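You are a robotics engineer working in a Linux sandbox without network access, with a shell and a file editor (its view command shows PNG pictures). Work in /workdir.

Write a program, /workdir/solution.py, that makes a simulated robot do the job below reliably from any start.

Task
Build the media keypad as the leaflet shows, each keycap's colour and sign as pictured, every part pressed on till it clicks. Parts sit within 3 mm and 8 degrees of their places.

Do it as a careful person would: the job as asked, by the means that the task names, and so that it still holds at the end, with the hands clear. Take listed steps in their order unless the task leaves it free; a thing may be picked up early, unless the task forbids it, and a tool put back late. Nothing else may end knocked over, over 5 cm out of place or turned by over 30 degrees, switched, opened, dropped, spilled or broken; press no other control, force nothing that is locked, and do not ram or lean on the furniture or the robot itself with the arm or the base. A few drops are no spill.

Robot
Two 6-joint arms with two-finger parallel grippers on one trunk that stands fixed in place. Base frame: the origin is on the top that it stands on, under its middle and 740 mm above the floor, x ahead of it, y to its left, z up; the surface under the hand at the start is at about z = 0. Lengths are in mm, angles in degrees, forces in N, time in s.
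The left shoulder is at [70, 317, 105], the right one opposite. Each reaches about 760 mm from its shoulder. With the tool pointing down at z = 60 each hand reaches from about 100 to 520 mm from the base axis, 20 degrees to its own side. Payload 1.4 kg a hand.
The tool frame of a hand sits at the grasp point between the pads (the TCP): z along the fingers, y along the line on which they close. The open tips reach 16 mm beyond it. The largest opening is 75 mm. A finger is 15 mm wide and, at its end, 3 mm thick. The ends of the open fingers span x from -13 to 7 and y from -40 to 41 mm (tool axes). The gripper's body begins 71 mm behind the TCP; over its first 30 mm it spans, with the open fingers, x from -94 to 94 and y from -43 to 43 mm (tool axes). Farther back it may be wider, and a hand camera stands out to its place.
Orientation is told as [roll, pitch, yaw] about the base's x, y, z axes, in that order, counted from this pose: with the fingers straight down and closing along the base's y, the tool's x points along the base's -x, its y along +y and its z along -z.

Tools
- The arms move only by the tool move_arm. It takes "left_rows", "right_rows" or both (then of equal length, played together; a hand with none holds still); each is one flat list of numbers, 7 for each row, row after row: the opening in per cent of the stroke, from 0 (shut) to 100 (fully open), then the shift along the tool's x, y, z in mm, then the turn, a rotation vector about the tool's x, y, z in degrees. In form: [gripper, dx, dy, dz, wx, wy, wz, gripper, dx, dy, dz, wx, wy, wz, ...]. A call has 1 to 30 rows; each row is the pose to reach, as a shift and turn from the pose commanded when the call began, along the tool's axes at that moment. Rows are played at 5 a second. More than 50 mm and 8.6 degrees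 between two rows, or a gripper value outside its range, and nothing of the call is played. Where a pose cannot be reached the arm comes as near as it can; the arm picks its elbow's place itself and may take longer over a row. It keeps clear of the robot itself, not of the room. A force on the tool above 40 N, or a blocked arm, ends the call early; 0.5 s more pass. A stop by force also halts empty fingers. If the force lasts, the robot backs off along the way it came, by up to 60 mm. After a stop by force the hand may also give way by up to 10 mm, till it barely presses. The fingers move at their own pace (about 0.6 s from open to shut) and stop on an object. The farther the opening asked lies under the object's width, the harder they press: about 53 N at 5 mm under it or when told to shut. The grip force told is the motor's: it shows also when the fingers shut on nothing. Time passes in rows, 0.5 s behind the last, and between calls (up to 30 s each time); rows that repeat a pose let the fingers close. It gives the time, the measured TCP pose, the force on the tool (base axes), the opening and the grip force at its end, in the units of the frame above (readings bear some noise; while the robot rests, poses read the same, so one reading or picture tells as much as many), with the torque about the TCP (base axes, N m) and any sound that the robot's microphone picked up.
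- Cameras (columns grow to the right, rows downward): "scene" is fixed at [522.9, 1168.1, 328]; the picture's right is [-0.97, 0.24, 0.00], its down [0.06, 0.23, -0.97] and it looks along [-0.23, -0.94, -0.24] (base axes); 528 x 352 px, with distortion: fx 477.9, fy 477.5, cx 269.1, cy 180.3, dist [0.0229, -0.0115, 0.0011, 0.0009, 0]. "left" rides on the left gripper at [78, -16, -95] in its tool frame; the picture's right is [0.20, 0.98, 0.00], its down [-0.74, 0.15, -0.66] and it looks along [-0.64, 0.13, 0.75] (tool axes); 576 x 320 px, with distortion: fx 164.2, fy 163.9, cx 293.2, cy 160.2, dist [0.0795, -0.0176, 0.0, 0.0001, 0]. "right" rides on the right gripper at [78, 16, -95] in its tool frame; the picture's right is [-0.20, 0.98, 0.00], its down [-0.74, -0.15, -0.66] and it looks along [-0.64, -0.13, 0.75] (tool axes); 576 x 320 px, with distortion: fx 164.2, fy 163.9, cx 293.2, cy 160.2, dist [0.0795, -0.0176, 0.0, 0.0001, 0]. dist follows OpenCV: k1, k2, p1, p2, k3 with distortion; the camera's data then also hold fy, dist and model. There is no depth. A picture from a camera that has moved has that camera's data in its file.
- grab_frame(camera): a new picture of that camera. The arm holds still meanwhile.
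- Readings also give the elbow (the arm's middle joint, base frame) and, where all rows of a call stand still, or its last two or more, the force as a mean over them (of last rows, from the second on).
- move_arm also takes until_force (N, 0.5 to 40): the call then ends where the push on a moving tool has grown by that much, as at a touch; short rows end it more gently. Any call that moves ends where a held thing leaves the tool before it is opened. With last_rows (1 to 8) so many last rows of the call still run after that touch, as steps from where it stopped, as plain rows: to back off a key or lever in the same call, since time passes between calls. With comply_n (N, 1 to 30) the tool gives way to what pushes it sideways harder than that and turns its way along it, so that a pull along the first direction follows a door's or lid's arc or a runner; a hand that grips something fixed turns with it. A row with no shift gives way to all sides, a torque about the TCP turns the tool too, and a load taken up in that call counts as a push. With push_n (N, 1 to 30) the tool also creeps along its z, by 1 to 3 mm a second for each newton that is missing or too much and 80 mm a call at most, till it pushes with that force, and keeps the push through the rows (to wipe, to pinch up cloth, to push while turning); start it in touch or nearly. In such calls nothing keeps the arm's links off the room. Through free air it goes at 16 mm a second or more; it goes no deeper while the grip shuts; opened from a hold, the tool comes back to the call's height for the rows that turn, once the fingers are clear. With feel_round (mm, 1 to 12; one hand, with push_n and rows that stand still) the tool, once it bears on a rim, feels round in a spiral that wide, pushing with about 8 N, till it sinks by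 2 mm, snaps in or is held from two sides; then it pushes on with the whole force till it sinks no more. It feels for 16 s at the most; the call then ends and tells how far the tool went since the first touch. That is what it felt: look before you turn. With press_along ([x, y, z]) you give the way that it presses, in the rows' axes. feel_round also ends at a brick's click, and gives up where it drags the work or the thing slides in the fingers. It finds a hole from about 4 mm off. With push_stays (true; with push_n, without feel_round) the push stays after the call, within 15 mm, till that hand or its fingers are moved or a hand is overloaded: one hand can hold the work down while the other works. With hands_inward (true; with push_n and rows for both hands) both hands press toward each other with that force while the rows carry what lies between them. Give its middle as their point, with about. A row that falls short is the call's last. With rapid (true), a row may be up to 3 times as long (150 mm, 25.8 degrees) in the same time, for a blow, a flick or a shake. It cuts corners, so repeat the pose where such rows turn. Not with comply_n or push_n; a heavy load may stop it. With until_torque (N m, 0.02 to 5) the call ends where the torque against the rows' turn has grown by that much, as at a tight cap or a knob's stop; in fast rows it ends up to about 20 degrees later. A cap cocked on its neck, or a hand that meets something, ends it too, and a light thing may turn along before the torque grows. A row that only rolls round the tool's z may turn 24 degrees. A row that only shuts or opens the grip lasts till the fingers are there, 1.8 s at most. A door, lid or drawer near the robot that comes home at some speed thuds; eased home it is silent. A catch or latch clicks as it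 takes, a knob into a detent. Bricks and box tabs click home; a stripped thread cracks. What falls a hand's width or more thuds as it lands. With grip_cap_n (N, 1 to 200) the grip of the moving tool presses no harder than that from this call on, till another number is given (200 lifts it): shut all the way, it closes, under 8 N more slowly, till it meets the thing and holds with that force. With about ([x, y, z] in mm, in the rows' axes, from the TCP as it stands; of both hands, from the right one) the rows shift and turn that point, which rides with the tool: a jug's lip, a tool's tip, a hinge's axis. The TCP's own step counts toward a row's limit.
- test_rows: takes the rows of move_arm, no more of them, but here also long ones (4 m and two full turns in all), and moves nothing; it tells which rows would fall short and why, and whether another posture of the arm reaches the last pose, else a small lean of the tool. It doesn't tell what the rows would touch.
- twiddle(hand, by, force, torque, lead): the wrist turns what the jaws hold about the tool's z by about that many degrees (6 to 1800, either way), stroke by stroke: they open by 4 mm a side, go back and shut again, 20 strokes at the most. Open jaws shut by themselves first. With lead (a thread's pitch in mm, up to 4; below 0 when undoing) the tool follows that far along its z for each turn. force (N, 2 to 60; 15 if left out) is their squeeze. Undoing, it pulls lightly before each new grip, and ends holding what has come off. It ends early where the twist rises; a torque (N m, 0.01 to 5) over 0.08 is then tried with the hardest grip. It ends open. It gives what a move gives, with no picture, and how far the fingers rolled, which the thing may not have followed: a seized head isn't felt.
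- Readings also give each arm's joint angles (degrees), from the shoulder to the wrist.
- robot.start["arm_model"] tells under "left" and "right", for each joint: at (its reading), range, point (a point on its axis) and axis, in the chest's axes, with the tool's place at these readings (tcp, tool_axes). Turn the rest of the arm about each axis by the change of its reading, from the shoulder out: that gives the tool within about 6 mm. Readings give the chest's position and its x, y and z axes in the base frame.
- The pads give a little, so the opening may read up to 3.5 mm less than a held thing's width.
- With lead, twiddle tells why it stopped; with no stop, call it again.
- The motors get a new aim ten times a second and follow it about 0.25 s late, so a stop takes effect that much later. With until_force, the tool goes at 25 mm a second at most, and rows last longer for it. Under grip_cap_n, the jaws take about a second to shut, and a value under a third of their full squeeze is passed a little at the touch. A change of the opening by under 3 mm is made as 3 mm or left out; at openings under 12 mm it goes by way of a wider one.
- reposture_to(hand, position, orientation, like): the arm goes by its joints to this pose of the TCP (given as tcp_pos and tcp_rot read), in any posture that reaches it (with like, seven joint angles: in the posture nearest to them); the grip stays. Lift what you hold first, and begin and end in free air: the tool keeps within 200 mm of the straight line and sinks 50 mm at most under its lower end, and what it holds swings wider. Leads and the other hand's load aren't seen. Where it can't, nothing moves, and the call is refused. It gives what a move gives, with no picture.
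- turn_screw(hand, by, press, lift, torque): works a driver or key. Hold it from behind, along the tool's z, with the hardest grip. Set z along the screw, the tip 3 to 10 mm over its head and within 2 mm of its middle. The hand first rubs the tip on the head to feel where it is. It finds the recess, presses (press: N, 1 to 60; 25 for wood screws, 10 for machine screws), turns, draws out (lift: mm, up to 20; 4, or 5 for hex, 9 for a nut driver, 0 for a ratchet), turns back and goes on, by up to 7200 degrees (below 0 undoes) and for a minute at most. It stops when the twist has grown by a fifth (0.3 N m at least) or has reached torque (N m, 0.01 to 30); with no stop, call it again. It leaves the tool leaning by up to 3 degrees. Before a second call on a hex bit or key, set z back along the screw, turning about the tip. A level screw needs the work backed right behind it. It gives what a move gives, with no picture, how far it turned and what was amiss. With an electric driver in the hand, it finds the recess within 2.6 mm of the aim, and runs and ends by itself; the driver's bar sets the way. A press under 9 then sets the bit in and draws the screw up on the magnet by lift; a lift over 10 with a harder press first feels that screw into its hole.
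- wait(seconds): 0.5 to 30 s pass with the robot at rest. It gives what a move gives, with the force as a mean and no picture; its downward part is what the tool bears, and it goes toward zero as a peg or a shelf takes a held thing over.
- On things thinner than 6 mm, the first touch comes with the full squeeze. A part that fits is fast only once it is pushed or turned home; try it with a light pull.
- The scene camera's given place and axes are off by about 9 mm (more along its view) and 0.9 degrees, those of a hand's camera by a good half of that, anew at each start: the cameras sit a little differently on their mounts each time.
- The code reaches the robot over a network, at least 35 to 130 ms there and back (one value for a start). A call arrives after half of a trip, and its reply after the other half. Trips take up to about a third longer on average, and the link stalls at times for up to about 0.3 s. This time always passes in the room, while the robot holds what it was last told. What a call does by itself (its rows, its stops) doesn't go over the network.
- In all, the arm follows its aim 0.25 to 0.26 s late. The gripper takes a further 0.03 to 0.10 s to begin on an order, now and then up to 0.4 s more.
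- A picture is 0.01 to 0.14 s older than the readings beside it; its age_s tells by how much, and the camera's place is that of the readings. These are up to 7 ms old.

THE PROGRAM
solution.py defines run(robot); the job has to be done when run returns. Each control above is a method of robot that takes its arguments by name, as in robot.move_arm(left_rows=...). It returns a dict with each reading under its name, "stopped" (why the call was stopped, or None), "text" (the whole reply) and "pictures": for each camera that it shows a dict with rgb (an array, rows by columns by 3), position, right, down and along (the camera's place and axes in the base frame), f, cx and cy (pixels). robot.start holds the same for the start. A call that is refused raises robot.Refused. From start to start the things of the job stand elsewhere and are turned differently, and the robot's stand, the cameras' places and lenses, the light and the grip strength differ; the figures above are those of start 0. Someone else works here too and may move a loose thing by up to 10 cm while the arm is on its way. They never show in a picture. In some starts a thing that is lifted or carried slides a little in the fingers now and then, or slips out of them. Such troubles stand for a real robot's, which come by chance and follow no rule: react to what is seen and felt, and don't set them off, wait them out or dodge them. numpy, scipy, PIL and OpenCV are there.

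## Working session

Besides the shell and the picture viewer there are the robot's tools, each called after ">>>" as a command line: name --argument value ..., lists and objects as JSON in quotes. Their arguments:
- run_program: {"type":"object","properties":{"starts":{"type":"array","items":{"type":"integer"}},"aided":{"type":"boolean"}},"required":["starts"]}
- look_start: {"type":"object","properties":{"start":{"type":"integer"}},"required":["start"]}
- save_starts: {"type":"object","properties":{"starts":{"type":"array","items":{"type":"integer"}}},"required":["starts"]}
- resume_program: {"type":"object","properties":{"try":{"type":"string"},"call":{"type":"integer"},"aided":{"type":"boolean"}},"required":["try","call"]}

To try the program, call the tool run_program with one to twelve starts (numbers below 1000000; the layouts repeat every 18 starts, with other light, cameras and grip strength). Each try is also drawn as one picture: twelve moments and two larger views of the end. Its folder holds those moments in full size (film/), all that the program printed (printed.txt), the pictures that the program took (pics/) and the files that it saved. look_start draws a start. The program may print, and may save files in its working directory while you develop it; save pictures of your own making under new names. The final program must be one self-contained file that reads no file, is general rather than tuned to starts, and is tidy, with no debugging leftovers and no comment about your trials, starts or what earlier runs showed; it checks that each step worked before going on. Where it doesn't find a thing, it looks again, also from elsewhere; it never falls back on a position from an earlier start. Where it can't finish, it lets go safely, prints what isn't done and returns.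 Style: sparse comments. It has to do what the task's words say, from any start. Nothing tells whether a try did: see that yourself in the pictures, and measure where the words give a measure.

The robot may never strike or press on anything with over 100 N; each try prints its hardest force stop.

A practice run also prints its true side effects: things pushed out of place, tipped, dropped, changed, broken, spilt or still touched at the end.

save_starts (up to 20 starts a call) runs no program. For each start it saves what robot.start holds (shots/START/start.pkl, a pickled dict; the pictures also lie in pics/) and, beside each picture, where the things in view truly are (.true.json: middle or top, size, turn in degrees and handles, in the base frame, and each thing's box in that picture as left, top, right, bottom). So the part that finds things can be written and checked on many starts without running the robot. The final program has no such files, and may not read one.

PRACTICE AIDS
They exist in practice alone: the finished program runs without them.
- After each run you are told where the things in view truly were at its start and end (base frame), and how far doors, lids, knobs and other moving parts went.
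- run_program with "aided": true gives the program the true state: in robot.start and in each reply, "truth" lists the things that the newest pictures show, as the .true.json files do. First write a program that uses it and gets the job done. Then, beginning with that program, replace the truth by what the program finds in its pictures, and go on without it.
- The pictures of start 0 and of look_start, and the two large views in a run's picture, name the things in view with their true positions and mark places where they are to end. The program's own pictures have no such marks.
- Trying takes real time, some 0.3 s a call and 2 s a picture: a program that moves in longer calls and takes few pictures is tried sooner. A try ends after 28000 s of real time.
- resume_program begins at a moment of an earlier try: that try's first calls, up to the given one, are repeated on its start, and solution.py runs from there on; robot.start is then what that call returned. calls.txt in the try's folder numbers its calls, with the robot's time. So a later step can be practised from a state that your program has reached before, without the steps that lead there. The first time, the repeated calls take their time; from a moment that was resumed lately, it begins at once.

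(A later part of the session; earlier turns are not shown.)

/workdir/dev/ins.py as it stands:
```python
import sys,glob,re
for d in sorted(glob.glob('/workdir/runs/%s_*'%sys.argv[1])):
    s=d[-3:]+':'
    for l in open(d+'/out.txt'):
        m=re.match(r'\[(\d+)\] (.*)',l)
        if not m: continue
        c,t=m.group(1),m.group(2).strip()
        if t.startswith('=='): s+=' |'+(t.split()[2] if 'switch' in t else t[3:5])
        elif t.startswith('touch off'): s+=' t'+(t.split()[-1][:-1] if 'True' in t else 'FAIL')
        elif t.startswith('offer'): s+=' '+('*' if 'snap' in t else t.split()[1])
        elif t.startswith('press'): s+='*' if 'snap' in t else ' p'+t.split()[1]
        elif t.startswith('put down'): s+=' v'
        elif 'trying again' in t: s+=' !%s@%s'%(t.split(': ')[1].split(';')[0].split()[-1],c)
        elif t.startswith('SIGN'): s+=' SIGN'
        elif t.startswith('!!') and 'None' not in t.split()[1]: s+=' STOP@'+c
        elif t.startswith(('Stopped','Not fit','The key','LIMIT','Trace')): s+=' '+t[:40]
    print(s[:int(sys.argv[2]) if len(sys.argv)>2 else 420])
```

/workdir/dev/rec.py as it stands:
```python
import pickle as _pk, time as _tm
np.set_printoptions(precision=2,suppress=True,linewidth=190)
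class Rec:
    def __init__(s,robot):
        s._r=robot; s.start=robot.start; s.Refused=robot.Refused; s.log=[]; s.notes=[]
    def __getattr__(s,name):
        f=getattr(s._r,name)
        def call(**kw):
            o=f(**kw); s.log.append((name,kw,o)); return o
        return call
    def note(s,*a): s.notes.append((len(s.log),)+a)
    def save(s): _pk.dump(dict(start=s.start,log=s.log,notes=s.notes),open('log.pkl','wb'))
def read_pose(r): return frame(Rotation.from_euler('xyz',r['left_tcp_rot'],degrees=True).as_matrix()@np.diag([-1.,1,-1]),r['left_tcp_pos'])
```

>>> run_program --starts '[193,194,195,196,197,201,212,223]' --aided true

```text
start 193: the program ran to its end; ended at 1145 s after 715 calls; force stops 0; side effects: none; picture: runs/036_start193/film.png
truly, at the start (base frame, mm): keypad case middle [292.0, 302.0, 14.0], turned -24.0 degrees; key switch middle [618.0, 446.0, 8.0], turned 127.0 degrees; key switch middle [517.0, 391.0, 8.0], turned 48.0 degrees; key switch middle [641.0, 473.0, 8.0], turned -106.0 degrees; key switch middle [471.0, 355.0, 8.0], turned -159.0 degrees; key switch middle [566.0, 557.0, 8.0], turned 73.0 degrees; key switch middle [509.0, 574.0, 8.0], turned -163.0 degrees; blue keycap middle [137.0, 195.0, 9.0], turned -136.0 degrees; green keycap middle [205.0, 194.0, 9.0], turned -136.0 degrees; purple keycap middle [103.0, 162.0, 9.0], turned -136.0 degrees; yellow keycap middle [136.0, 127.0, 9.0], turned -136.0 degrees; red keycap middle [172.0, 229.0, 9.0], turned -136.0 degrees; white keycap middle [171.0, 161.0, 9.0], turned -136.0 degrees; display module middle [420.0, 370.0, 6.0], turned -120.0 degrees; copper knob middle [84.0, 110.0, 12.0], turned -136.0 degrees; switch holder middle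 [495.0, 467.0, 6.0], turned -135.0 degrees
truly, at the end (base frame, mm): keypad case middle [292.0, 303.0, 14.0], turned -23.0 degrees; key switch middle [278.0, 329.0, 19.0], turned -23.0 degrees; key switch middle [261.0, 337.0, 19.0], turned -113.0 degrees; key switch middle [295.0, 322.0, 19.0], turned 67.0 degrees; blue keycap middle [261.0, 337.0, 28.0], turned -23.0 degrees; green keycap middle [278.0, 329.0, 28.0], turned -23.0 degrees; purple keycap middle [295.0, 322.0, 28.0], turned -24.0 degrees; yellow keycap middle [245.0, 302.0, 28.0], turned -24.0 degrees; red keycap middle [263.0, 294.0, 28.0], turned -23.0 degrees; white keycap middle [280.0, 287.0, 28.0], turned -23.0 degrees; display module middle [335.0, 306.0, 20.0], turned -22.0 degrees; copper knob middle [318.0, 269.0, 25.0], turned -116.0 degrees; keycap tray middle [137.0, 162.0, 5.0], turned -136.0 degrees; keypad leaflet middle [516.0, 120.0, 133.0], turned -130.0 degrees; switch holder middle [496.0, 467.0, 6.0], turned -135.0 degrees

start 194: the program ran to its end; ended at 1206 s after 726 calls; force stops 0; side effects: none; picture: runs/036_start194/film.png
truly, at the start (base frame, mm): keypad case middle [341.0, 358.0, 14.0], turned -37.0 degrees; key switch middle [644.0, 429.0, 8.0], turned 112.0 degrees; key switch middle [605.0, 461.0, 8.0], turned 2.0 degrees; key switch middle [532.0, 470.0, 14.0], turned -135.0 degrees; key switch middle [461.0, 518.0, 8.0], turned 39.0 degrees; key switch middle [498.0, 561.0, 8.0], turned -95.0 degrees; key switch middle [511.0, 388.0, 8.0], turned 44.0 degrees; blue keycap middle [172.0, 225.0, 9.0], turned -132.0 degrees; green keycap middle [240.0, 228.0, 9.0], turned -132.0 degrees; purple keycap middle [140.0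, 189.0, 9.0], turned -132.0 degrees; yellow keycap middle [176.0, 157.0, 9.0], turned -132.0 degrees; red keycap middle [205.0, 260.0, 9.0], turned -132.0 degrees; white keycap middle [208.0, 192.0, 9.0], turned -132.0 degrees; display module middle [568.0, 634.0, 6.0], turned 131.0 degrees; copper knob middle [124.0, 136.0, 12.0], turned -132.0 degrees; keycap tray middle [174.0, 191.0, 5.0], turned -132.0 degrees
truly, at the end (base frame, mm): keypad case middle [341.0, 359.0, 14.0], turned -39.0 degrees; key switch middle [326.0, 346.0, 19.0], turned -39.0 degrees; key switch middle [311.0, 358.0, 19.0], turned -128.0 degrees; key switch middle [350.0, 376.0, 19.0], turned 51.0 degrees; key switch middle [320.0, 400.0, 19.0], turned -129.0 degrees; key switch middle [296.0, 370.0, 19.0], turned 141.0 degrees; key switch middle [335.0, 388.0, 19.0], turned 51.0 degrees; blue keycap middle [320.0, 400.0, 28.0], turned -40.0 degrees; green keycap middle [335.0, 388.0, 28.0], turned -38.0 degrees; purple keycap middle [350.0, 376.0, 28.0], turned -40.0 degrees; yellow keycap middle [296.0, 370.0, 28.0], turned -40.0 degrees; red keycap middle [311.0, 358.0, 28.0], turned -40.0 degrees; white keycap middle [326.0, 346.0, 28.0], turned -38.0 degrees; display module middle [383.0, 351.0, 19.0], turned -38.0 degrees; copper knob middle [358.0, 319.0, 25.0], turned -127.0 degrees; keycap tray middle [174.0, 191.0, 5.0], turned -132.0 degrees

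start 195: the program ran to its end; ended at 1317 s after 845 calls; force stops 0; side effects: none; picture: runs/036_start195/film.png
truly, at the start (base frame, mm): keypad case middle [375.0, 267.0, 14.0], turned -7.0 degrees; key switch middle [594.0, 443.0, 8.0], turned -104.0 degrees; key switch middle [577.0, 376.0, 8.0], turned 165.0 degrees; key switch middle [616.0, 497.0, 8.0], turned -16.0 degrees; key switch middle [528.0, 589.0, 8.0], turned 108.0 degrees; key switch middle [484.0, 370.0, 8.0], turned 33.0 degrees; key switch middle [443.0, 504.0, 8.0], turned 101.0 degrees; blue keycap middle [143.0, 173.0, 9.0], turned -130.0 degrees; green keycap middle [211.0, 179.0, 9.0], turned -130.0 degrees; purple keycap middle [113.0, 136.0, 9.0], turned -130.0 degrees; yellow keycap middle [150.0, 105.0, 9.0], turned -130.0 degrees; red keycap middle [174.0, 210.0, 9.0], turned -130.0 degrees; white keycap middle [180.0, 142.0, 9.0], turned -130.0 degrees; display module middle [373.0, 448.0, 6.0], turned -83.0 degrees; copper knob middle [99.0, 82.0, 12.0], turned -130.0 degrees; keypad leaflet middle [488.0, 28.0, 133.0], turned -132.0 degrees
truly, at the end (base frame, mm): keypad case middle [372.0, 268.0, 14.0], turned -6.0 degrees; key switch middle [370.0, 287.0, 19.0], turned -95.0 degrees; key switch middle [333.0, 291.0, 19.0], turned 83.0 degrees; key switch middle [351.0, 289.0, 19.0], turned -6.0 degrees; blue keycap middle [333.0, 291.0, 28.0], turned -5.0 degrees; green keycap middle [351.0, 289.0, 28.0], turned -5.0 degrees; purple keycap middle [370.0, 287.0, 28.0], turned -7.0 degrees; yellow keycap middle [328.0, 254.0, 28.0], turned -8.0 degrees; red keycap middle [347.0, 251.0, 28.0], turned -8.0 degrees; white keycap middle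 [366.0, 249.0, 28.0], turned -7.0 degrees; display module middle [412.0, 284.0, 19.0], turned -6.0 degrees; copper knob middle [408.0, 244.0, 25.0], turned -120.0 degrees; keypad leaflet middle [488.0, 28.0, 133.0], turned -132.0 degrees; switch holder middle [494.0, 467.0, 6.0], turned -135.0 degrees; keycap tray middle [144.0, 141.0, 5.0], turned -129.0 degrees; yellow polishing cloth middle [766.0, 380.0, 18.0], its own corners [[804.0, 313.0, 1.0], [874.0, 362.0, 7.0], [690.0, 423.0, 1.0], [671.0, 297.0, 1.0]], 29% lying open

start 196: the program ran to its end; ended at 1004 s after 611 calls; force stops 0; side effects: none; picture: runs/036_start196/film.png
truly, at the start (base frame, mm): keypad case middle [304.0, 298.0, 14.0], turned 39.0 degrees; key switch middle [595.0, 423.0, 8.0], turned -90.0 degrees; key switch middle [589.0, 593.0, 8.0], turned -112.0 degrees; key switch middle [559.0, 385.0, 8.0], turned 58.0 degrees; key switch middle [389.0, 412.0, 8.0], turned -88.0 degrees; key switch middle [417.0, 382.0, 8.0], turned 146.0 degrees; key switch middle [481.0, 356.0, 8.0], turned -151.0 degrees; blue keycap middle [149.0, 196.0, 9.0], turned -131.0 degrees; green keycap middle [217.0, 201.0, 9.0], turned -131.0 degrees; purple keycap middle [117.0, 160.0, 9.0], turned -131.0 degrees; yellow keycap middle [153.0, 129.0, 9.0], turned -131.0 degrees; red keycap middle [181.0, 232.0, 9.0], turned -131.0 degrees; white keycap middle [185.0, 165.0, 9.0], turned -131.0 degrees; display module middle [444.0, 416.0, 14.0], turned -135.0 degrees; copper knob middle [102.0, 107.0, 12.0], turned -131.0 degrees; switch holder middle [495.0, 467.0, 6.0], turned -135.0 degrees
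truly, at the end (base frame, mm): keypad case middle [303.0, 297.0, 14.0], turned 39.0 degrees; key switch middle [312.0, 280.0, 19.0], turned -51.0 degrees; key switch middle [282.0, 256.0, 19.0], turned 39.0 degrees; key switch middle [288.0, 310.0, 19.0], turned -51.0 degrees; blue keycap middle [258.0, 286.0, 28.0], turned 39.0 degrees; green keycap middle [273.0, 298.0, 28.0], turned 37.0 degrees; purple keycap middle [288.0, 310.0, 28.0], turned 39.0 degrees; yellow keycap middle [282.0, 256.0, 28.0], turned 39.0 degrees; red keycap middle [297.0, 268.0, 28.0], turned 39.0 degrees; white keycap middle [312.0, 280.0, 28.0], turned 38.0 degrees; display module middle [320.0, 337.0, 19.0], turned 38.0 degrees; copper knob middle [345.0, 306.0, 25.0], turned -130.0 degrees; switch holder middle [495.0, 467.0, 6.0], turned -135.0 degrees; keycap tray middle [151.0, 163.0, 5.0], turned -131.0 degrees; keypad leaflet middle [479.0, -12.0, 133.0], turned -134.0 degrees; yellow polishing cloth middle [766.0, 380.0, 18.0], its own corners [[804.0, 313.0, 1.0], [874.0, 362.0, 7.0], [690.0, 423.0, 1.0], [671.0, 297.0, 1.0]], 29% lying open

start 197: the program ran to its end; ended at 1229 s after 721 calls; force stops 0; side effects: none; picture: runs/036_start197/film.png
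truly, at the start (base frame, mm): keypad case middle [367.0, 319.0, 14.0], turned -87.0 degrees; key switch middle [621.0, 452.0, 8.0], turned -111.0 degrees; key switch middle [673.0, 498.0, 8.0], turned 43.0 degrees; key switch middle [617.0, 497.0, 8.0], turned -39.0 degrees; key switch middle [544.0, 611.0, 8.0], turned 108.0 degrees; key switch middle [467.0, 531.0, 8.0], turned 169.0 degrees; key switch middle [533.0, 422.0, 9.0], turned 132.0 degrees; blue keycap middle [175.0, 209.0, 9.0], turned -133.0 degrees; green keycap middle [243.0, 211.0, 9.0], turned -133.0 degrees; purple keycap middle [143.0, 174.0, 9.0], turned -133.0 degrees; yellow keycap middle [178.0, 141.0, 9.0], turned -133.0 degrees; red keycap middle [208.0, 244.0, 9.0], turned -133.0 degrees; white keycap middle [211.0, 176.0, 9.0], turned -133.0 degrees; display module middle [449.0, 421.0, 9.0], turned -125.0 degrees; copper knob middle [126.0, 121.0, 12.0], turned -133.0 degrees; keycap tray middle [177.0, 175.0, 5.0], turned -133.0 degrees
truly, at the end (base frame, mm): keypad case middle [368.0, 320.0, 14.0], turned -88.0 degrees; key switch middle [347.0, 361.0, 19.0], turned -88.0 degrees; key switch middle [349.0, 323.0, 19.0], turned 92.0 degrees; key switch middle [348.0, 342.0, 19.0], turned -178.0 degrees; key switch middle [387.0, 324.0, 19.0], turned -178.0 degrees; key switch middle [385.0, 362.0, 19.0], turned -178.0 degrees; key switch middle [386.0, 343.0, 19.0], turned -87.0 degrees; blue keycap middle [385.0, 362.0, 28.0], turned -89.0 degrees; green keycap middle [386.0, 343.0, 28.0], turned -90.0 degrees; purple keycap middle [387.0, 324.0, 28.0], turned -89.0 degrees; yellow keycap middle [347.0, 361.0, 28.0], turned -90.0 degrees; red keycap middle [348.0, 342.0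, 28.0], turned -89.0 degrees; white keycap middle [349.0, 323.0, 28.0], turned -87.0 degrees; display module middle [389.0, 283.0, 19.0], turned -88.0 degrees; copper knob middle [349.0, 281.0, 25.0], turned -101.0 degrees; keycap tray middle [177.0, 175.0, 5.0], turned -133.0 degrees

start 201: the program ran to its end; ended at 1418 s after 792 calls; force stops 0; side effects: none; picture: runs/036_start201/film.png
truly, at the start (base frame, mm): keypad case middle [367.0, 286.0, 14.0], turned 161.0 degrees; key switch middle [589.0, 421.0, 8.0], turned 160.0 degrees; key switch middle [645.0, 431.0, 8.0], turned 26.0 degrees; key switch middle [604.0, 486.0, 8.0], turned 38.0 degrees; key switch middle [411.0, 482.0, 8.0], turned 132.0 degrees; key switch middle [458.0, 525.0, 8.0], turned 112.0 degrees; key switch middle [462.0, 468.0, 14.0], turned -135.0 degrees; blue keycap middle [126.0, 191.0, 9.0], turned -130.0 degrees; green keycap middle [193.0, 198.0, 9.0], turned -130.0 degrees; purple keycap middle [95.0, 154.0, 9.0], turned -130.0 degrees; yellow keycap middle [132.0, 124.0, 9.0], turned -130.0 degrees; red keycap middle [156.0, 228.0, 9.0], turned -130.0 degrees; white keycap middle [163.0, 161.0, 9.0], turned -130.0 degrees; display module middle [533.0, 529.0, 14.0], turned 32.0 degrees; copper knob middle [82.0, 100.0, 12.0], turned -130.0 degrees; switch holder middle [495.0, 467.0, 6.0], turned -135.0 degrees
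truly, at the end (base frame, mm): keypad case middle [367.0, 286.0, 14.0], turned 161.0 degrees; key switch middle [377.0, 303.0, 19.0], turned -19.0 degrees; key switch middle [364.0, 267.0, 19.0], turned -19.0 degrees; blue keycap middle [400.0, 254.0, 28.0], turned 160.0 degrees; green keycap middle [382.0, 260.0, 28.0], turned 161.0 degrees; purple keycap middle [364.0, 267.0, 28.0], turned 161.0 degrees; yellow keycap middle [413.0, 290.0, 28.0], turned 161.0 degrees; red keycap middle [395.0, 296.0, 28.0], turned 160.0 degrees; white keycap middle [377.0, 303.0, 28.0], turned 160.0 degrees; display module middle [325.0, 279.0, 20.0], turned 160.0 degrees; copper knob middle [338.0, 317.0, 25.0], turned -129.0 degrees; keypad leaflet middle [488.0, 116.0, 133.0], turned -136.0 degrees; switch holder middle [501.0, 469.0, 6.0], turned -135.0 degrees; keycap tray middle [128.0, 158.0, 5.0], turned -130.0 degrees; yellow polishing cloth middle [766.0, 380.0, 18.0], its own corners [[804.0, 313.0, 1.0], [874.0, 362.0, 7.0], [690.0, 423.0, 1.0], [671.0, 297.0, 1.0]], 29% lying open

start 212: the program ran to its end; ended at 976 s after 435 calls; force stops 0; side effects: none; picture: runs/036_start212/film.png
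truly, at the start (base frame, mm): keypad case middle [341.0, 358.0, 14.0], turned -37.0 degrees; key switch middle [644.0, 429.0, 8.0], turned 112.0 degrees; key switch middle [605.0, 461.0, 8.0], turned 2.0 degrees; key switch middle [532.0, 470.0, 14.0], turned -135.0 degrees; key switch middle [461.0, 518.0, 8.0], turned 39.0 degrees; key switch middle [498.0, 561.0, 8.0], turned -95.0 degrees; key switch middle [511.0, 388.0, 8.0], turned 44.0 degrees; blue keycap middle [172.0, 225.0, 9.0], turned -132.0 degrees; green keycap middle [240.0, 228.0, 9.0], turned -132.0 degrees; purple keycap middle [140.0, 189.0, 9.0], turned -132.0 degrees; yellow keycap middle [176.0, 157.0, 9.0], turned -132.0 degrees; red keycap middle [205.0, 260.0, 9.0], turned -132.0 degrees; white keycap middle [208.0, 192.0, 9.0], turned -132.0 degrees; display module middle [568.0, 634.0, 6.0], turned 131.0 degrees; copper knob middle [124.0, 136.0, 12.0], turned -132.0 degrees; keycap tray middle [174.0, 191.0, 5.0], turned -132.0 degrees
truly, at the end (base frame, mm): keypad case middle [338.0, 358.0, 14.0], turned -40.0 degrees; key switch middle [707.0, 425.0, 8.0], turned -100.0 degrees; key switch middle [308.0, 358.0, 19.0], turned -40.0 degrees; key switch middle [348.0, 375.0, 19.0], turned 50.0 degrees; key switch middle [318.0, 399.0, 19.0], turned -131.0 degrees; key switch middle [294.0, 370.0, 19.0], turned 140.0 degrees; key switch middle [333.0, 387.0, 19.0], turned 50.0 degrees; blue keycap middle [172.0, 225.0, 9.0], turned -132.0 degrees; green keycap middle [240.0, 228.0, 9.0], turned -132.0 degrees; purple keycap middle [140.0, 189.0, 9.0], turned -132.0 degrees; yellow keycap middle [176.0, 157.0, 9.0], turned -132.0 degrees; red keycap middle [205.0, 260.0, 9.0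], turned -132.0 degrees; white keycap middle [208.0, 192.0, 9.0], turned -132.0 degrees; display module middle [568.0, 634.0, 6.0], turned 131.0 degrees; copper knob middle [124.0, 136.0, 12.0], turned -132.0 degrees; keypad leaflet middle [515.0, 91.0, 133.0], turned -123.0 degrees

start 223: the program ran to its end; ended at 1201 s after 751 calls; force stops 0; side effects: none; picture: runs/036_start223/film.png
truly, at the start (base frame, mm): keypad case middle [315.0, 311.0, 14.0], turned 165.0 degrees; key switch middle [569.0, 380.0, 8.0], turned 13.0 degrees; key switch middle [524.0, 406.0, 8.0], turned -82.0 degrees; key switch middle [589.0, 439.0, 8.0], turned 79.0 degrees; key switch middle [530.0, 536.0, 14.0], turned -135.0 degrees; key switch middle [558.0, 572.0, 8.0], turned 30.0 degrees; key switch middle [516.0, 594.0, 8.0], turned 93.0 degrees; blue keycap middle [175.0, 174.0, 9.0], turned -147.0 degrees; green keycap middle [241.0, 159.0, 9.0], turned -147.0 degrees; purple keycap middle [135.0, 147.0, 9.0], turned -147.0 degrees; yellow keycap middle [161.0, 107.0, 9.0], turned -147.0 degrees; red keycap middle [215.0, 200.0, 9.0], turned -147.0 degrees; white keycap middle [201.0, 133.0, 9.0], turned -147.0 degrees; display module middle [381.0, 437.0, 10.0], turned 178.0 degrees; copper knob middle [106.0, 100.0, 12.0], turned -147.0 degrees; switch holder middle [495.0, 467.0, 6.0], turned -135.0 degrees
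truly, at the end (base frame, mm): keypad case middle [314.0, 314.0, 14.0], turned 163.0 degrees; key switch middle [323.0, 331.0, 19.0], turned -107.0 degrees; key switch middle [312.0, 294.0, 19.0], turned 73.0 degrees; blue keycap middle [348.0, 283.0, 28.0], turned 163.0 degrees; green keycap middle [330.0, 289.0, 28.0], turned 162.0 degrees; purple keycap middle [312.0, 294.0, 28.0], turned 163.0 degrees; yellow keycap middle [359.0, 320.0, 28.0], turned 163.0 degrees; red keycap middle [341.0, 325.0, 28.0], turned 162.0 degrees; white keycap middle [323.0, 331.0, 28.0], turned 163.0 degrees; display module middle [272.0, 305.0, 20.0], turned 161.0 degrees; copper knob middle [283.0, 344.0, 25.0], turned -122.0 degrees; keycap tray middle [168.0, 140.0, 5.0], turned -147.0 degrees; switch holder middle [495.0, 469.0, 6.0], turned -135.0 degrees; keypad leaflet middle [469.0, 94.0, 133.0], turned -149.0 degrees
```

```bash
cd /workdir && python dev/ins.py 036 900; cat dev/o.sh; V='track|hold|settled|sink|eased|push' dev/o.sh 036_start212 | tail -90
```

```text
193: |1 t-1.7 1.1* |2 t-2.4 1.6* |3 t0.1 4.8 2.0* |4 v t-2.3 1.0* |5 v t-2.0 0.9* |6 v t-1.2 0.9* |bl v t-1.1 * |gr t-0.4 * |pu v t-0.3 * |ye t-0.0 * |re v t-0.3 * |wh t-0.5 * |di t-0.9 * |kn t-2.2 * The keypad is built.
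194: |1 t1.0 0.7* |2 t0.5 2.0* |3 t-0.0 0.8* |4 t1.5 2.4* |5 v t-0.7 0.9* |6 v t-0.7 0.7* |bl v t0.5 * |gr t-0.1 * |pu v t-0.0 * |ye t0.8 * |re v t0.0 * |wh t0.7 * |di v !way@612 v STOP@614 !out@614 v v t0.3 * |kn t-1.1 * The keypad is built.
195: |1 t-2.7 0.7* |2 v t-2.0 5.7 5.6 5.6 5.6 5.5 5.9 8.8 t0.0 5.9 v t-2.3 1.1* |3 tFAIL tFAIL tFAIL v t-2.3 0.9* |4 v t-1.4 2.5* |5 v t-1.8 1.8* |6 v t-1.0 0.9* |bl t-1.3 * |gr t-0.5 * |pu t-1.0 * |ye t-1.1 * |re t-0.6 * |wh t-1.0 * |di !was@748 v t-0.3 * |kn t-2.2 * The keypad is built.
196: |1 v t-0.9 0.7* |2 t0.2 0.8* |3 t-1.2 1.6* |4 v t0.6 1.0* |5 v t-0.1 1.0* |6 v t-1.0 1.3* |bl t-0.3 * |gr t-0.3 * |pu t1.0 * |ye t-0.6 * |re t1.0 * |wh t0.8 * |di t-1.8 * |kn t1.1 * The keypad is built.
197: |1 t-0.8 3.3* |2 t0.9 1.0* |3 v t0.4 0.7* |4 v t0.1 1.0* |5 v t-0.4 0.6* |6 v t0.9 0.6* |bl t0.5 * |gr t-0.5 * |pu t-0.2 * |ye t0.9 4.7 * |re t1.9 4.4 * |wh t-0.4 * |di v !way@621 v v t-0.2 * |kn t-0.2 * The keypad is built.
201: |1 t-0.6 0.8* |2 t-0.0 0.5* |3 t-0.5 6.1 6.5 1.2* |4 v t-0.1 0.7* |5 v t-0.2 1.1* |6 v t-0.9 1.1* |bl v t-0.8 * |gr t0.1 * |pu v t0.4 * |ye t0.3 * |re v t-0.6 * |wh !was@638 t-0.6 * |di !was@683 v t0.6 6.9 * |kn t2.8 * The keypad is built.
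212: |1 t-0.1 0.9* |2 t-0.4 0.8* |3 t-0.5 0.8* |4 v t-1.5 1.0* |5 !was@206 !something@214 !something@222 v t-0.6 0.5* |6 !nothing@312 !was@329 !was@375 Stopped: no switch is to be seen. Not fitted: switch 6, blue keycap, green
223: |1 t-3.4 1.3* |2 t-1.0 2.7* |3 t-4.3 4.0 5.7 5.5 4.1 5.9 4.1 5.4 4.3 v t-2.0 6.3 1.4* |4 v t-1.2 1.0* |5 t-4.3 * |6 v t-1.5 1.5* |bl t-1.0 * |gr t-1.2 * |pu t-0.6 * |ye t0.2 * |re t-0.6 * |wh t-0.9 * |di v t0.3 * |kn t2.0 * The keypad is built.
#!/bin/bash
# o.sh RUN [from] [to] : log lines between calls
awk -F'[][]' -v a=${2:-16} -v b=${3:-9999} '$2>=a && $2<=b' /workdir/runs/$1/out.txt | grep -v "${V:-track\|hold step\|eased}" | cut -c1-${W:-135}
[146]   feel 3.0 F9
[153]    hold step [-3.4 0.9 1.3] [-0.0 0.0 -0.7] at [2.1 0.9 15.3] w 14.3 sure False
[154]   put down at [305 506] tilt hand 21 part 1
[158]   feel 0.0 F6
[164]   examine [305.4 507.1 8.1] y39 t0 m0.62 fl(0, False) lean0 moved 1.6 key sw[306 503 8] y-140 t0;
[164]   grasp c0.4 p0 sk0 o25 cov28 drop 5.6 r323
[167]   feel -0.2 F6
[171]    hold step [-1.0 -0.4 -0.0] [-0.1 0.0 0.5] at [0.4 -0.4 16.6] w 14.5 sure True
[174]    track case [0.5 0.5 0.3 -0.1] mis 12
[174]    hold step [0.2 0.6 -0.0] [0.1 0.2 0.2] at [0.7 0.2 16.6] w 14.5 sure True
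[178]      settled part [0.9 10.6 9.8] t0 F-0
[179]      sink part [-0.1 9.6 4.5] t2 F4
[180]   touch off True [1.1 -0.3 -1.5]
[182]    track case [-0.7 -0.5 0.0 -0.1] mis 25
[182]    hold step [0.4 0.5 -0.0] [0.0 0.2 0.4] at [2.0 -0.1 15.0] w 14.5 sure True
[184]      settled part [0.4 0.2 8.2] t0 F-1
[185]      sink part [-0.3 -1.2 1.0] t2 F3
[186]      sink part [-0.3 -1.2 0.9] t2 F3
[187]      sink part [-0.1 -0.9 0.7] t2 F5
[187]   offer 1.0 
[188]      eased part [-0.5 -1.3 1.1] t2 F2
[192]      settled tip [0.2 0.2 4.3] F0
[193]      sink tip [-1.2 0.3 -0.2] F3
[194]      sink tip [-1.2 0.4 -0.4] F4
[194]   feel -1.0 F4
[195]    !! None snap F [0.8 -1.4 15.4] w 0.0
[195]      push 20 tip [-1.4 1.2 -2.7] F15
[198]      eased tip [-2.0 0.4 -1.1] F1
[198]   press True snap
[199] == switch 5 t 357 cpu 68
[201]   examine None 
[204]   examine None 
[206] found holder [537 508 45]
[206] switch 5: it is not where it was; trying again
[209]    track holder [-1.2 -0.8 0.0 0.2] mis 10
[209]   examine [607.3 463.0 8.5] y0 t0 m0.73 fl(0, False) lean0 moved 3.7 key sw[605 461 8] y2 t0;
[209]   grasp c10.1 p40 sk0 o25 cov15 drop 4.2 r567
[214]   feel 4.4 F11
[214] switch 5: a finger met something; trying again
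[218]   examine [647.2 432.5 8.8] y21 t0 m0.75 fl(0, False) lean0 moved 1.6 key sw[644 429 8] y112 t0;
[218]   grasp c9.7 p45 sk0 o25 cov15 drop 4.3 r596
[222]   feel 4.8 F11
[222] switch 5: a finger met something; trying again
[227]    track holder [1.0 0.6 0.0 0.2] mis 9
[227]   examine [610.2 463.8 8.8] y0 t0 m0.76 fl(0, False) lean0 moved 3.3 key sw[605 461 8] y2 t0;
[227]   grasp c11.9 p28 sk0 o25 cov14 drop 4.8 r569
[232]   feel 3.6 F5
[242]    hold step [-1.0 -0.1 0.5] [-0.0 -0.1 0.1] at [4.4 -0.9 18.5] w 14.5 sure True
[243]   put down at [305 506] tilt hand 27 part 0
[248]   feel -1.7 F4
[254]   examine [307.1 510.4 8.1] y39 t0 m0.64 fl(0, False) lean0 moved 5.2 key sw[307 507 8] y40 t0;
[254]   grasp c0.4 p0 sk0 o25 cov28 drop 5.6 r326
[259]   feel -0.1 F4
[265]    hold step [-0.8 -0.1 -0.0] [-0.0 0.1 0.5] at [2.5 -0.0 16.9] w 14.3 sure True
[268]    track case [1.0 0.5 -0.2 0.1] mis 14
[268]    hold step [0.3 0.2 -0.0] [0.1 0.1 -0.1] at [2.8 0.2 16.8] w 14.3 sure True
[270]      settled part [0.2 9.0 8.2] t1 F0
[271]      sink part [0.1 9.1 5.3] t1 F4
[272]   touch off True [0.5 -0.1 -0.6]
[274]    track case [-0.6 -0.7 0.0 -0.2] mis 31
[274]    hold step [0.4 0.2 -0.0] [-0.0 0.2 0.4] at [3.4 0.1 16.2] w 14.3 sure True
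[275]      settled part [0.3 0.2 9.1] t0 F-0
[276]      sink part [-0.1 -0.7 0.3] t2 F4
[276]   offer 0.5 
[277]      eased part [-0.4 -0.9 0.5] t2 F1
[281]      settled tip [1.6 1.4 6.3] F0
[282]      sink tip [0.2 -0.2 -0.4] F4
[282]   feel -0.9 F4
[283]    !! None snap F [0.8 -1.4 14.7] w 0.0
[283]      push 20 tip [0.4 1.3 -2.4] F15
[286]      eased tip [-0.8 0.2 -1.1] F2
[286]   press True snap
[287] == switch 6 t 546 cpu 126
[290]   examine [648.3 432.6 8.8] y26 t0 m0.74 fl(0, False) lean0 moved 1.2 key sw[644 429 8] y112 t0;
[293]   examine [645.5 432.1 9.1] y23 t0 m0.74 fl(0, False) lean0 moved 2.9 key sw[644 429 8] y112 t0;
[295]   grasp c13.4 p45 sk13 o28 cov16 drop 4.5 r594
[300]   feel 4.8 F10
[312] switch 6: the fingers shut on nothing; trying again
[319]   examine None 
[322]   examine None 
[326]   examine None 
[329] found holder [539 506 45]
[329] switch 6: it is not where it was; trying again
[373]    track case [-0.7 0.8 -0.7 0.1] mis 14
[373]   examine None key sw[318 399 19] y-131 t0;
[375]    track case [-0.3 0.4 0.3 0.2] mis 13
[375]   examine None key sw[318 399 19] y-131 t0;
[375] switch 6: it is not where it was; trying again
[434] Stopped: no switch is to be seen.
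[435] Not fitted: switch 6, blue keycap, green keycap, purple keycap, yellow keycap, red keycap, white keycap, display, knob
```

```bash
cd /workdir && cat dev/calls.py dev/t67.py dev/lib.py dev/view.py; python dev/calls.py 036_start212 287 332
```

```text
import sys; import view as V, numpy as np
np.set_printoptions(precision=1,suppress=True,linewidth=200)
L=V.load(sys.argv[1])['log']
for c in range(int(sys.argv[2]),int(sys.argv[3])+1):
    n,k,o=L[c-1]
    if n!='move_arm': print(c,n); continue
    r=np.array(k['left_rows']).reshape(-1,7)
    print(c,len(r),r[-1],{a:b for a,b in k.items() if a!='left_rows'} or '','pos',o['left_tcp_pos'],'q',np.array(o['left_joint angles'])[[0,1,3,4,5,6]],'F',o.get('left_mean force') or o['left_force'],o.get('stopped') or '',o.get('heard') or '')
import sys; import view as V, numpy as np
run=sys.argv[1]; L=V.load(run)['log']
for c in map(int,sys.argv[3:]):
    n,k,o=L[c-1]
    print(c,n,o.get('left_tcp_pos'),[(t['name'],t['centre'],t['yaw'],t['tilt']) for t in o.get('truth',[]) if any(w in t['name'] for w in sys.argv[2].split(','))])
import os; os.environ["OPENBLAS_NUM_THREADS"]="1"
import sys,pickle,time
sys.path.insert(0,'/workdir/dev')
import view as V
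for f in ('a_geom','b_models','c_fit','d_arm','d_view','e_hand','f_kinds','f_things','g_room','h_survey','i_plan','j_job'): exec(open(f'/workdir/src/{f}.py').read(),globals())
np.set_printoptions(precision=2,suppress=True,linewidth=170)
cv2.setNumThreads(1)
_l={}

class PView:
    def __init__(s,pic,pose=None):
        k=(pic['f'],pic['cx']); 
        if k not in _l: _l[k]=Lens(pic)
        s.lens=_l[k]; s.rgb=pic['rgb'].astype(np.float32)
        s.pose=frame(squared(np.c_[pic['right'],pic['down'],pic['along']]),pic['position']) if pose is None else pose
        s.valid=np.ones(s.lens.shape,np.float32); s.ground=s.valid.copy(); s.light=1.0
    def pixels(s,P): return s.lens.project(place(inverse(s.pose),P))
def toolT(r): return frame(Rotation.from_euler('xyz',r['left_tcp_rot'],degrees=True).as_matrix()@np.diag([-1.,1,-1]),r['left_tcp_pos'])
def show(fit,k=4,i=0):
    p=fit.patches[i]; m,w,dr,_,_=p.compare(fit.pose)
    im=np.hstack([p.rgb,dr*(0.3+0.7*w[...,None]),128+2*m*w[...,None]]).clip(0,255).astype(np.uint8)
    return cv2.resize(im[::-1,::-1],None,fx=k,fy=k,interpolation=cv2.INTER_NEAREST)
def calibrate(build,g,groups,poses,free,rounds=5,soft=30,sig=1.0,rot=0.05,every=3,P0=None):
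    """groups: list of lists of views sharing one pose; build(g) or build(g,view)"""
    g=np.array(g,float); g0=g.copy(); poses=list(poses); n=len(free); P0=P0 or list(poses)
    B=(lambda g,k:build(g,k)) if build.__code__.co_argcount==2 else (lambda g,k:build(g))
    for it in range(rounds):
        S=np.eye(n)/sig**2; b=(g0-g)[free]/sig**2; tot=0; back=[]
        for k,vs in enumerate(groups):
            H=np.zeros((n+6,n+6)); r=np.zeros(n+6)
            for v in vs:
                m=B(g,v); ms=[]
                for j in free:
                    gg=g.copy(); gg[j]+=0.1; ms.append(B(gg,v))
                p=Patch(v,m,poses[k],7); e,w,_,_,cl=p.compare(poses[k]); use=(w>0)&(cl<0.995)
                J=[]
                for mm in ms:
                    p.model=mm; J.append((e-p.compare(poses[k])[0])[use]/0.1)
                p.model=m
                for j in range(6):
                    h=0.1 if j<3 else 0.1*57/m.radius
                    J.append((e-p.compare(nudge(poses[k],np.eye(6)[j]*h))[0])[use]/h)
                J=np.stack(J,-1); er=(e[use]**2).sum(1)/soft**2; W=1/(1+er)/NOISE**2
                JW=(J*W[:,None,None]).reshape(-1,n+6); H+=JW.T@J.reshape(-1,n+6); r+=JW.T@e[use].ravel(); tot+=np.log1p(er).sum()
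            K=np.diag([.05]*3+[rot]*3); r[n:]+=K@offset(P0[k],poses[k])
            Hi=np.linalg.inv(H[n:,n:]+K); S+=H[:n,:n]-H[:n,n:]@Hi@H[n:,:n]; b+=r[:n]-H[:n,n:]@Hi@r[n:]; back.append((Hi,H[n:,:n],r[n:]))
        d=np.linalg.solve(S+0.5*np.eye(n),b)*1.3; g[free]+=d
        poses=[nudge(T,Hi@(1.3*r-Hc@d)) for T,(Hi,Hc,r) in zip(poses,back)]
        if it%every==0 or it==rounds-1: print(it,round(tot),g,flush=True)
    print('sd',np.sqrt(np.diag(np.linalg.inv(S))))
    return g,poses
def wire(v,m,T,k=4):
    im=cv2.resize(v.rgb.astype(np.uint8),None,fx=k,fy=k,interpolation=cv2.INTER_CUBIC)
    for p in m.pieces:
        u=(v.pixels(place(T,p.points))+.5)*k-.5
        for a,b in p.edges: cv2.line(im,tuple(u[a].astype(int)),tuple(u[b].astype(int)),(255,0,0) if p.paints[0]!='mask' else (0,0,255))
    return im[::-1,::-1]
exec(open('/workdir/dev/rec.py').read())
LAY=pickle.load(open('/workdir/dev/layouts.pkl','rb'))
def tr(s,name,z=0): return [shift(o[1],o[2],z)@spin(0,0,o[4]) for o in LAY[s%18] if o[0]==name]
DOWN=spin(0,180,0); BIG=((8,6),(4,6),(2,5),(1,8))
class Replay:
    """walks a log, keeping a Hand's state"""
    def __init__(s,run):
        s.D=V.load(run); s.start=s.D['start']; s.h=Hand(s); s.i=0; s.tags={n[0]:n[1:] for n in s.D['notes']}
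    def grab_frame(s,camera): return s.D['log'][s.i][2]
    def __iter__(s):
        for s.i,(n,k,o) in enumerate(s.D['log']):
            if n=='grab_frame':
                if 'left' in o['pictures']: yield s.i+1,s.tags.get(s.i+1,(None,))[0]
            elif 'left_tcp_pos' in o: s.h.note(o,s.h.q)
def repose(h,v):
    v.hand=h.gauge.hand(v.q,v.side); v.pose=v.hand@h.mount; return v
import glob
def TL(s):
    return LAY[s%18]
def surveyed(run):
    """Survey with all logged views; gauge learnt from case and holder; M maps truth to gauge frame"""
    R=Replay(run); s=int(run.split('start')[1]); S=Survey(R); R.h=S.hand; S.truth={}; S.calls=[]
    for n,t in (('case','keypad case'),('holder','switch holder')): S.set(n,(tr(s,t) or [S.seek(n,[S.scene])])[0] if n=='case' else HOLD(s,R),50)
    for c,tag in R:
        v=S.look(); v.call=c; k=len(S.views)
        for t in R.D['log'][c-1][2].get('truth',[]):
            if k<14: S.truth.setdefault(t['name'],{})[tuple(np.round(np.array(t['centre'])/12))]=t
        if k<=4: S.measure('case',case_model(),CASE_HEIGHT,v)
        elif k<=7:
            if 'holder' not in S.gauge.marks:
                p=S.places['holder']; S.set('holder',p if abs(wrap(heading(p[:3,0])+135))<90 else p@spin(0,0,180))
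            S.measure('holder',holder_model(),12,v)
    for v in S.views: S.hand.locate(v)
    S.M=level(S.gauge.mark('case')@inverse(tr(s,'keypad case',CASE_HEIGHT)[0]),0); S.s=s; S.run=run
    S.truth={k:list(v.values()) for k,v in S.truth.items()}
    return S
RUNS=[d.split('/')[-1] for d in sorted(glob.glob('/workdir/runs/01[67]_*'))]

def HOLD(s,R):
    for n,k,o in R.D['log']:
        for t in o.get('truth',[]):
            if t['name']=='switch holder': return shift(*t['centre'][:2],0)@spin(0,0,t['yaw'])
class Halt(BaseException): pass
def rerun(run,upto):
    """runs the try's own program against its log, up to a call; gives its namespace and job"""
    D=V.load(run); ns={}; cwd=os.getcwd(); os.makedirs('/tmp/rr',exist_ok=True); os.chdir('/tmp/rr')
    exec(open(f'/workdir/runs/{run}/solution.py').read(),ns)
    class Fake:
        start=D['start']; Refused=Exception; i=0
        def __getattr__(s,name):
            def call(**k):
                if Fake.i>=upto: raise Halt
                Fake.i+=1; assert D['log'][Fake.i-1][0]==name,(Fake.i,name); return D['log'][Fake.i-1][2]
            return call
    try: ns['run'](Fake())
    except Halt: pass
    os.chdir(cwd); return ns,ns['_R'][0].job
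def state(run,call,D=None):
    """the job as it stood at a picture, with today's code"""
    R=Replay.__new__(Replay); R.D=D or V.load(run); R.start=R.D['start']; J=Job(R); S=J.survey
    st=[n[2] for n in R.D['notes'] if n[1]=='state' and n[0]==call][0]; h=S.hand
    h.gauge.state,h.gauge.spread,h.gauge.marks=st['gauge']; h.mount=st['mount']; h.q,h.side,h.width=st['q'],st['side'],st['width']; h.balance=st['balance']
    S.seated=SITES[:0]+[s for s in SITES if s.name in st['seated']]; S.probes['case']=case_probes(min(len(S.seated),6)); S.green=st.get('green',S.green)
    for n,p in st['places'].items(): S.set(n,p)
    K={k.name:k for k in KINDS}
    S.room.parts=[Part(K[n],p) for n,p in st['parts']]
    if st['held']: S.held=Held(K[st['held'][0]],st['held'][1])
    h.stay=lambda *a,**k: True
    R.i=call-1; v=S.look(); v.truth=R.D['log'][call-1][2].get('truth',[]); return J,v
import sys,pickle,cv2,numpy as np
def load(run): return pickle.load(open(f'/workdir/runs/{run}/log.pkl','rb'))
def sheet(ims,cols,path='/workdir/dev/v.png'):
    h=max(i.shape[0] for i in ims); w=max(i.shape[1] for i in ims)
    ims=[cv2.copyMakeBorder(i,0,h-i.shape[0],0,w-i.shape[1],0) for i in ims]
    while len(ims)%cols: ims.append(np.zeros_like(ims[0]))
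    g=np.vstack([np.hstack(ims[i:i+cols]) for i in range(0,len(ims),cols)])
    cv2.imwrite(path,np.ascontiguousarray(g[:,:,::-1]))
def lab(im,t):
    im=np.ascontiguousarray(im).copy(); cv2.putText(im,str(t),(3,14),0,0.5,(255,0,255),1); return im
def zoom(im,x,y,w,h,k):
    return cv2.warpAffine(im,np.array([[k,0,-(x-w/2)*k],[0,k,-(y-h/2)*k]],float),(int(w*k),int(h*k)),flags=cv2.INTER_CUBIC)
if __name__=='__main__':
    L=load(sys.argv[1])['log']
    idx=[int(a) for a in sys.argv[2:]] or range(len(L))
    sheet([lab(L[i]['pic']['rgb'][::-1,::-1],f"{i} {L[i]['tag']}") for i in idx],3)
def proj(pic,P):
    P=np.atleast_2d(P)-pic['position']; z=P@pic['along']; x=P@pic['right']/z; y=P@pic['down']/z
    k1,k2,p1,p2,k3=pic['dist']; r=x*x+y*y; m=1+k1*r+k2*r*r
    return np.c_[pic['cx']+pic['f']*(x*m+2*p1*x*y+p2*(r+2*x*x)),pic['cy']+pic['fy']*(y*m+p1*(r+2*y*y)+2*p2*x*y)]
def pics(run):
    return [(i+1,o['pictures']['left']['rgb']) for i,(n,k,o) in enumerate(load(run)['log']) if n=='grab_frame' and 'left' in o['pictures']]
def crops(run,calls,cols=4,w=110,h=90,k=4,dy=0,dx=0):
    P=dict(pics(run)); sheet([lab(zoom(np.ascontiguousarray(P[c][::-1,::-1]),283+dx,185+dy,w,h,k),c) for c in calls],cols)
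287 2 [  0.   -1.5   2.3 -32.9  -1.4  -1.3  -0. ]  pos [308.8, 358.8, 67.7] q [ -5.7   8.2 109.8  66.6  90.5 -47.1] F [0.5, 0.5, -1.7]  
288 13 [  74.7 -197.7  277.7  -14.9  -20.8  -46.3  -45. ]  pos [643.4, 432.2, 67.0] q [-13.7  45.4  63.4  26.2  85.1  -5.7] F [-3.34, -0.94, -0.62]  
289 4 [ 74.7 -21.8   3.1 -27.3  -1.   -0.7  -0. ]  pos [640.1, 432.3, 83.5] q [-13.7  44.9  60.3  30.4  85.6  -5.5] F [-0.88, -0.09, -1.12]  
290 grab_frame
291 5 [ 74.7  15.3  -7.8  13.2  -6.3  -6.8 -19.2]  pos [640.8, 432.3, 71.8] q [-12.9  39.5  76.5  12.7  93.4  14.5] F [2.1, 1.6, 0.3]  
292 3 [ 74.7 -27.2  -8.5 -20.7   0.1  -0.3   0. ]  pos [640.9, 432.0, 101.1] q [-12.9  38.1  72.3  18.   93.5  14.7] F [0.4, 0.2, -0.1]  
293 grab_frame
294 6 [74.7 26.9 10.2 20.6  6.1  6.8 19. ]  pos [639.1, 432.7, 84.2] q [-13.5  42.1  66.2  24.8  86.9  -4.1] F [-3.53, -0.88, -0.93]  
295 4 [74.7 -6.2  0.1 -5.8  0.4  1.5  0.3]  pos [639.9, 432.1, 92.2] q [-13.5  43.5  61.2  29.8  86.4  -4.7] F [-4.02, -1.22, -0.89]  
296 5 [37.2 -1.4 -1.6 -2.2 -0.1 -0.3 -0.1]  pos [640.4, 431.6, 91.9] q [-13.4  43.5  61.4  29.5  86.4  -4.9] F [1.67, 0.49, 0.66]  
297 2 [37.2 44.2  0.3 40.9 -0.6  0.8 -0.7]  pos [638.5, 429.9, 43.7] q [-13.3  44.4  70.8  19.1  86.7  -4.2] F [-1.0, 0.0, 0.5]  
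298 1 [37.2  0.9  1.5  5.5  0.1 -0.2 -0.3]  pos [637.4, 431.3, 30.7] q [-13.4  45.8  70.8  18.8  86.7  -4.3] F [-2.2, -1.6, 0.6]  
299 2 [ 37.2 -11.   -1.4  -6.5   0.2  -0.8   1. ]  pos [640.6, 430.4, 35.3] q [-13.2  45.8  70.1  18.9  86.7  -4.6] F [-1.4, -0.6, -0.1]  
300 12 [37.2 37.2 -1.3 31.2  0.1  1.  -0.1]  pos [642.5, 432.6, 17.7] q [-13.4  46.8  73.1  14.1  86.7  -4.7] F [-4.84, -1.63, 9.98]  
301 5 [ 37.2 -42.4   1.5 -36.   -0.1  -1.5   0.1]  pos [641.6, 432.1, 32.6] q [-13.4  46.6  69.1  19.6  86.7  -4.6] F [-0.65, -0.22, -0.91]  
302 2 [37.2 19.2 -9.5  1.7 -2.2  4.1  1. ]  pos [634.6, 424.4, 26.7] q [-11.8  46.6  69.2  21.9  90.4  -4.6] F [1.9, 0.6, -0.2]  
303 1 [37.2  2.2  2.5  3.9 -0.6 -0.6 -0.8]  pos [635.4, 424.9, 26.4] q [-11.8  46.6  69.4  21.4  90.3  -4.4] F [1.6, 0.4, 0.4]  
304 1 [37.2  0.8  1.8  1.8 -0.5 -0.3 -0.2]  pos [634.9, 426.6, 23.5] q [-11.9  46.6  70.2  20.4  90.9  -4.2] F [1.8, -0.1, 0.9]  
305 1 [37.2 -6.1 -0.2 -0.7  0.2 -1.  -0.2]  pos [636.7, 426.5, 24.4] q [-11.8  46.6  70.2  19.9  90.9  -4.1] F [-1.2, -0.6, 0.0]  
306 2 [37.2  3.  -0.5 -0.7  0.2  0.9  0.3]  pos [635.3, 426.8, 23.8] q [-11.9  46.6  70.2  20.3  90.9  -4. ] F [-1.2, 0.2, -1.2]  
307 2 [37.2 -1.3  0.4 -0.8 -0.2 -0.1 -0.5]  pos [635.3, 427.2, 23.9] q [-11.9  46.6  70.2  20.3  90.9  -3.9] F [-1.3, 0.3, -0.6]  
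308 2 [37.2 -0.5  1.2 -0.2  0.1 -0.   0.9]  pos [635.3, 427.9, 24.8] q [-12.   46.6  70.   20.4  90.9  -3.9] F [-0.3, -0.1, -0.7]  
309 2 [37.2  2.3  3.3  0.5  1.9 -0.  -0.5]  pos [635.1, 429.2, 24.9] q [-12.8  46.6  70.   20.5  88.6  -4.2] F [-0.3, -0.2, 0.0]  
310 2 [37.2 -0.1  0.4 -0.2  0.9 -0.  -0.2]  pos [634.7, 430.7, 24.6] q [-13.1  46.6  69.9  20.5  87.7  -4.3] F [-1.0, -0.9, 0.0]  
311 4 [ 0.   0.2 -1.6  0.3 -0.1  0.1 -0.1]  pos [637.4, 431.7, 31.5] q [-13.2  46.   69.9  19.9  87.7  -4.5] F [0.76, 0.08, 0.17]  
312 4 [37.2  6.2  0.   3.2 -0.   0.9  0. ]  pos [635.1, 430.7, 29.7] q [-13.1  46.1  70.   20.6  87.7  -4.4] F [-0.61, -0.52, 0.54]  
313 5 [ 37.2 -32.1   1.2 -31.   -0.1  -1.    0. ]  pos [633.0, 430.8, 49.8] q [-13.2  45.9  64.8  27.4  87.6  -4.5] F [0.17, 0.4, -1.14]  
314 4 [ 74.7 -10.9   0.4 -12.2  -0.   -0.    0. ]  pos [633.9, 430.2, 69.2] q [-13.1  45.6  60.9  31.5  87.7  -4.5] F [-1.17, -0.06, -1.08]  
315 24 [  74.7    3.8    2.8   10.4   -2.    37.9 -121.9]  pos [639.3, 432.1, 76.0] q [-24.7  68.6  22.3  70.9  59.1 102.7] F [-1.23, -0.93, -0.1]  
316 2 [74.7  0.   0.   0.   0.   0.   0. ]  pos [639.3, 432.2, 76.0] q [-24.7  68.6  22.3  70.9  59.1 102.7] F [-1.75, -1.34, -0.15]  
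317 9 [ 74.7 -12.3   3.6  16.7  -0.1   0.1  -0.5]  pos [637.8, 433.6, 43.4] q [-25.   67.7  31.3  64.4  58.7 102.8] F [1.23, 0.76, 0.02]  
318 6 [74.7  0.   0.   0.   0.   0.   0. ]  pos [637.8, 433.7, 43.5] q [-25.   67.7  31.3  64.4  58.7 102.8] F [0.9, 0.35, -0.02]  
319 grab_frame
320 6 [100.    5.6  -1.6  -8.2   0.    0.    0. ]  pos [639.3, 434.4, 61.3] q [-25.   67.2  28.6  66.5  58.7 103. ] F [-2.53, -1.53, -0.72]  
321 24 [100.    5.2  10.6  -1.9  -1.8 -36.9 119.1]  pos [630.2, 426.0, 56.2] q [-12.6  48.   58.   35.3  89.2  -1. ] F [2.58, 0.93, 0.07]  
322 grab_frame
323 4 [100.   -4.2   0.3  -8.3  -0.    0.5  -0. ]  pos [628.1, 425.4, 63.2] q [-12.6  48.   56.2  37.8  89.2  -1.1] F [-1.84, -0.39, -1.31]  
324 16 [100.   -2.5  27.2   2.9  -3.9   8.3 -50.5]  pos [628.3, 451.8, 76.2] q [-18.8  59.7  30.3  59.3  86.6  42.8] F [-2.9, -0.98, -0.79]  
325 6 [100.   0.   0.   0.   0.   0.   0.]  pos [628.4, 451.9, 76.3] q [-18.8  59.7  30.3  59.3  86.6  42.8] F [-2.85, -1.49, -0.69]  
326 grab_frame
327 14 [100.    3.3 109.3 -87.7  -9.    7.9  40. ]  pos [503.6, 494.1, 98.3] q [-23.7  42.7  51.7  66.6  89.6  -1. ] F [1.55, 0.21, 0.14]  
328 5 [100.   0.   0.   0.   0.   0.   0.]  pos [503.5, 494.2, 98.3] q [-23.7  42.7  51.7  66.6  89.6  -1. ] F [1.7, 0.43, -0.03]  
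329 grab_frame
330 24 [ 100.   258.3  127.1 -100.5   -7.8    8.2  -30.7]  pos [195.6, 508.2, 115.1] q [-56.8  -5.4 111.   63.7  89.5  -2.9] F [0.8, 1.4, 0.4]  
331 4 [100.   34.3  14.4   4.   -0.7   1.   -3.9]  pos [164.3, 490.8, 104.5] q [-61.1 -11.4 118.6  62.9  89.4  -3.2] F [0.4, 0.9, 0.6]  
332 grab_frame
```

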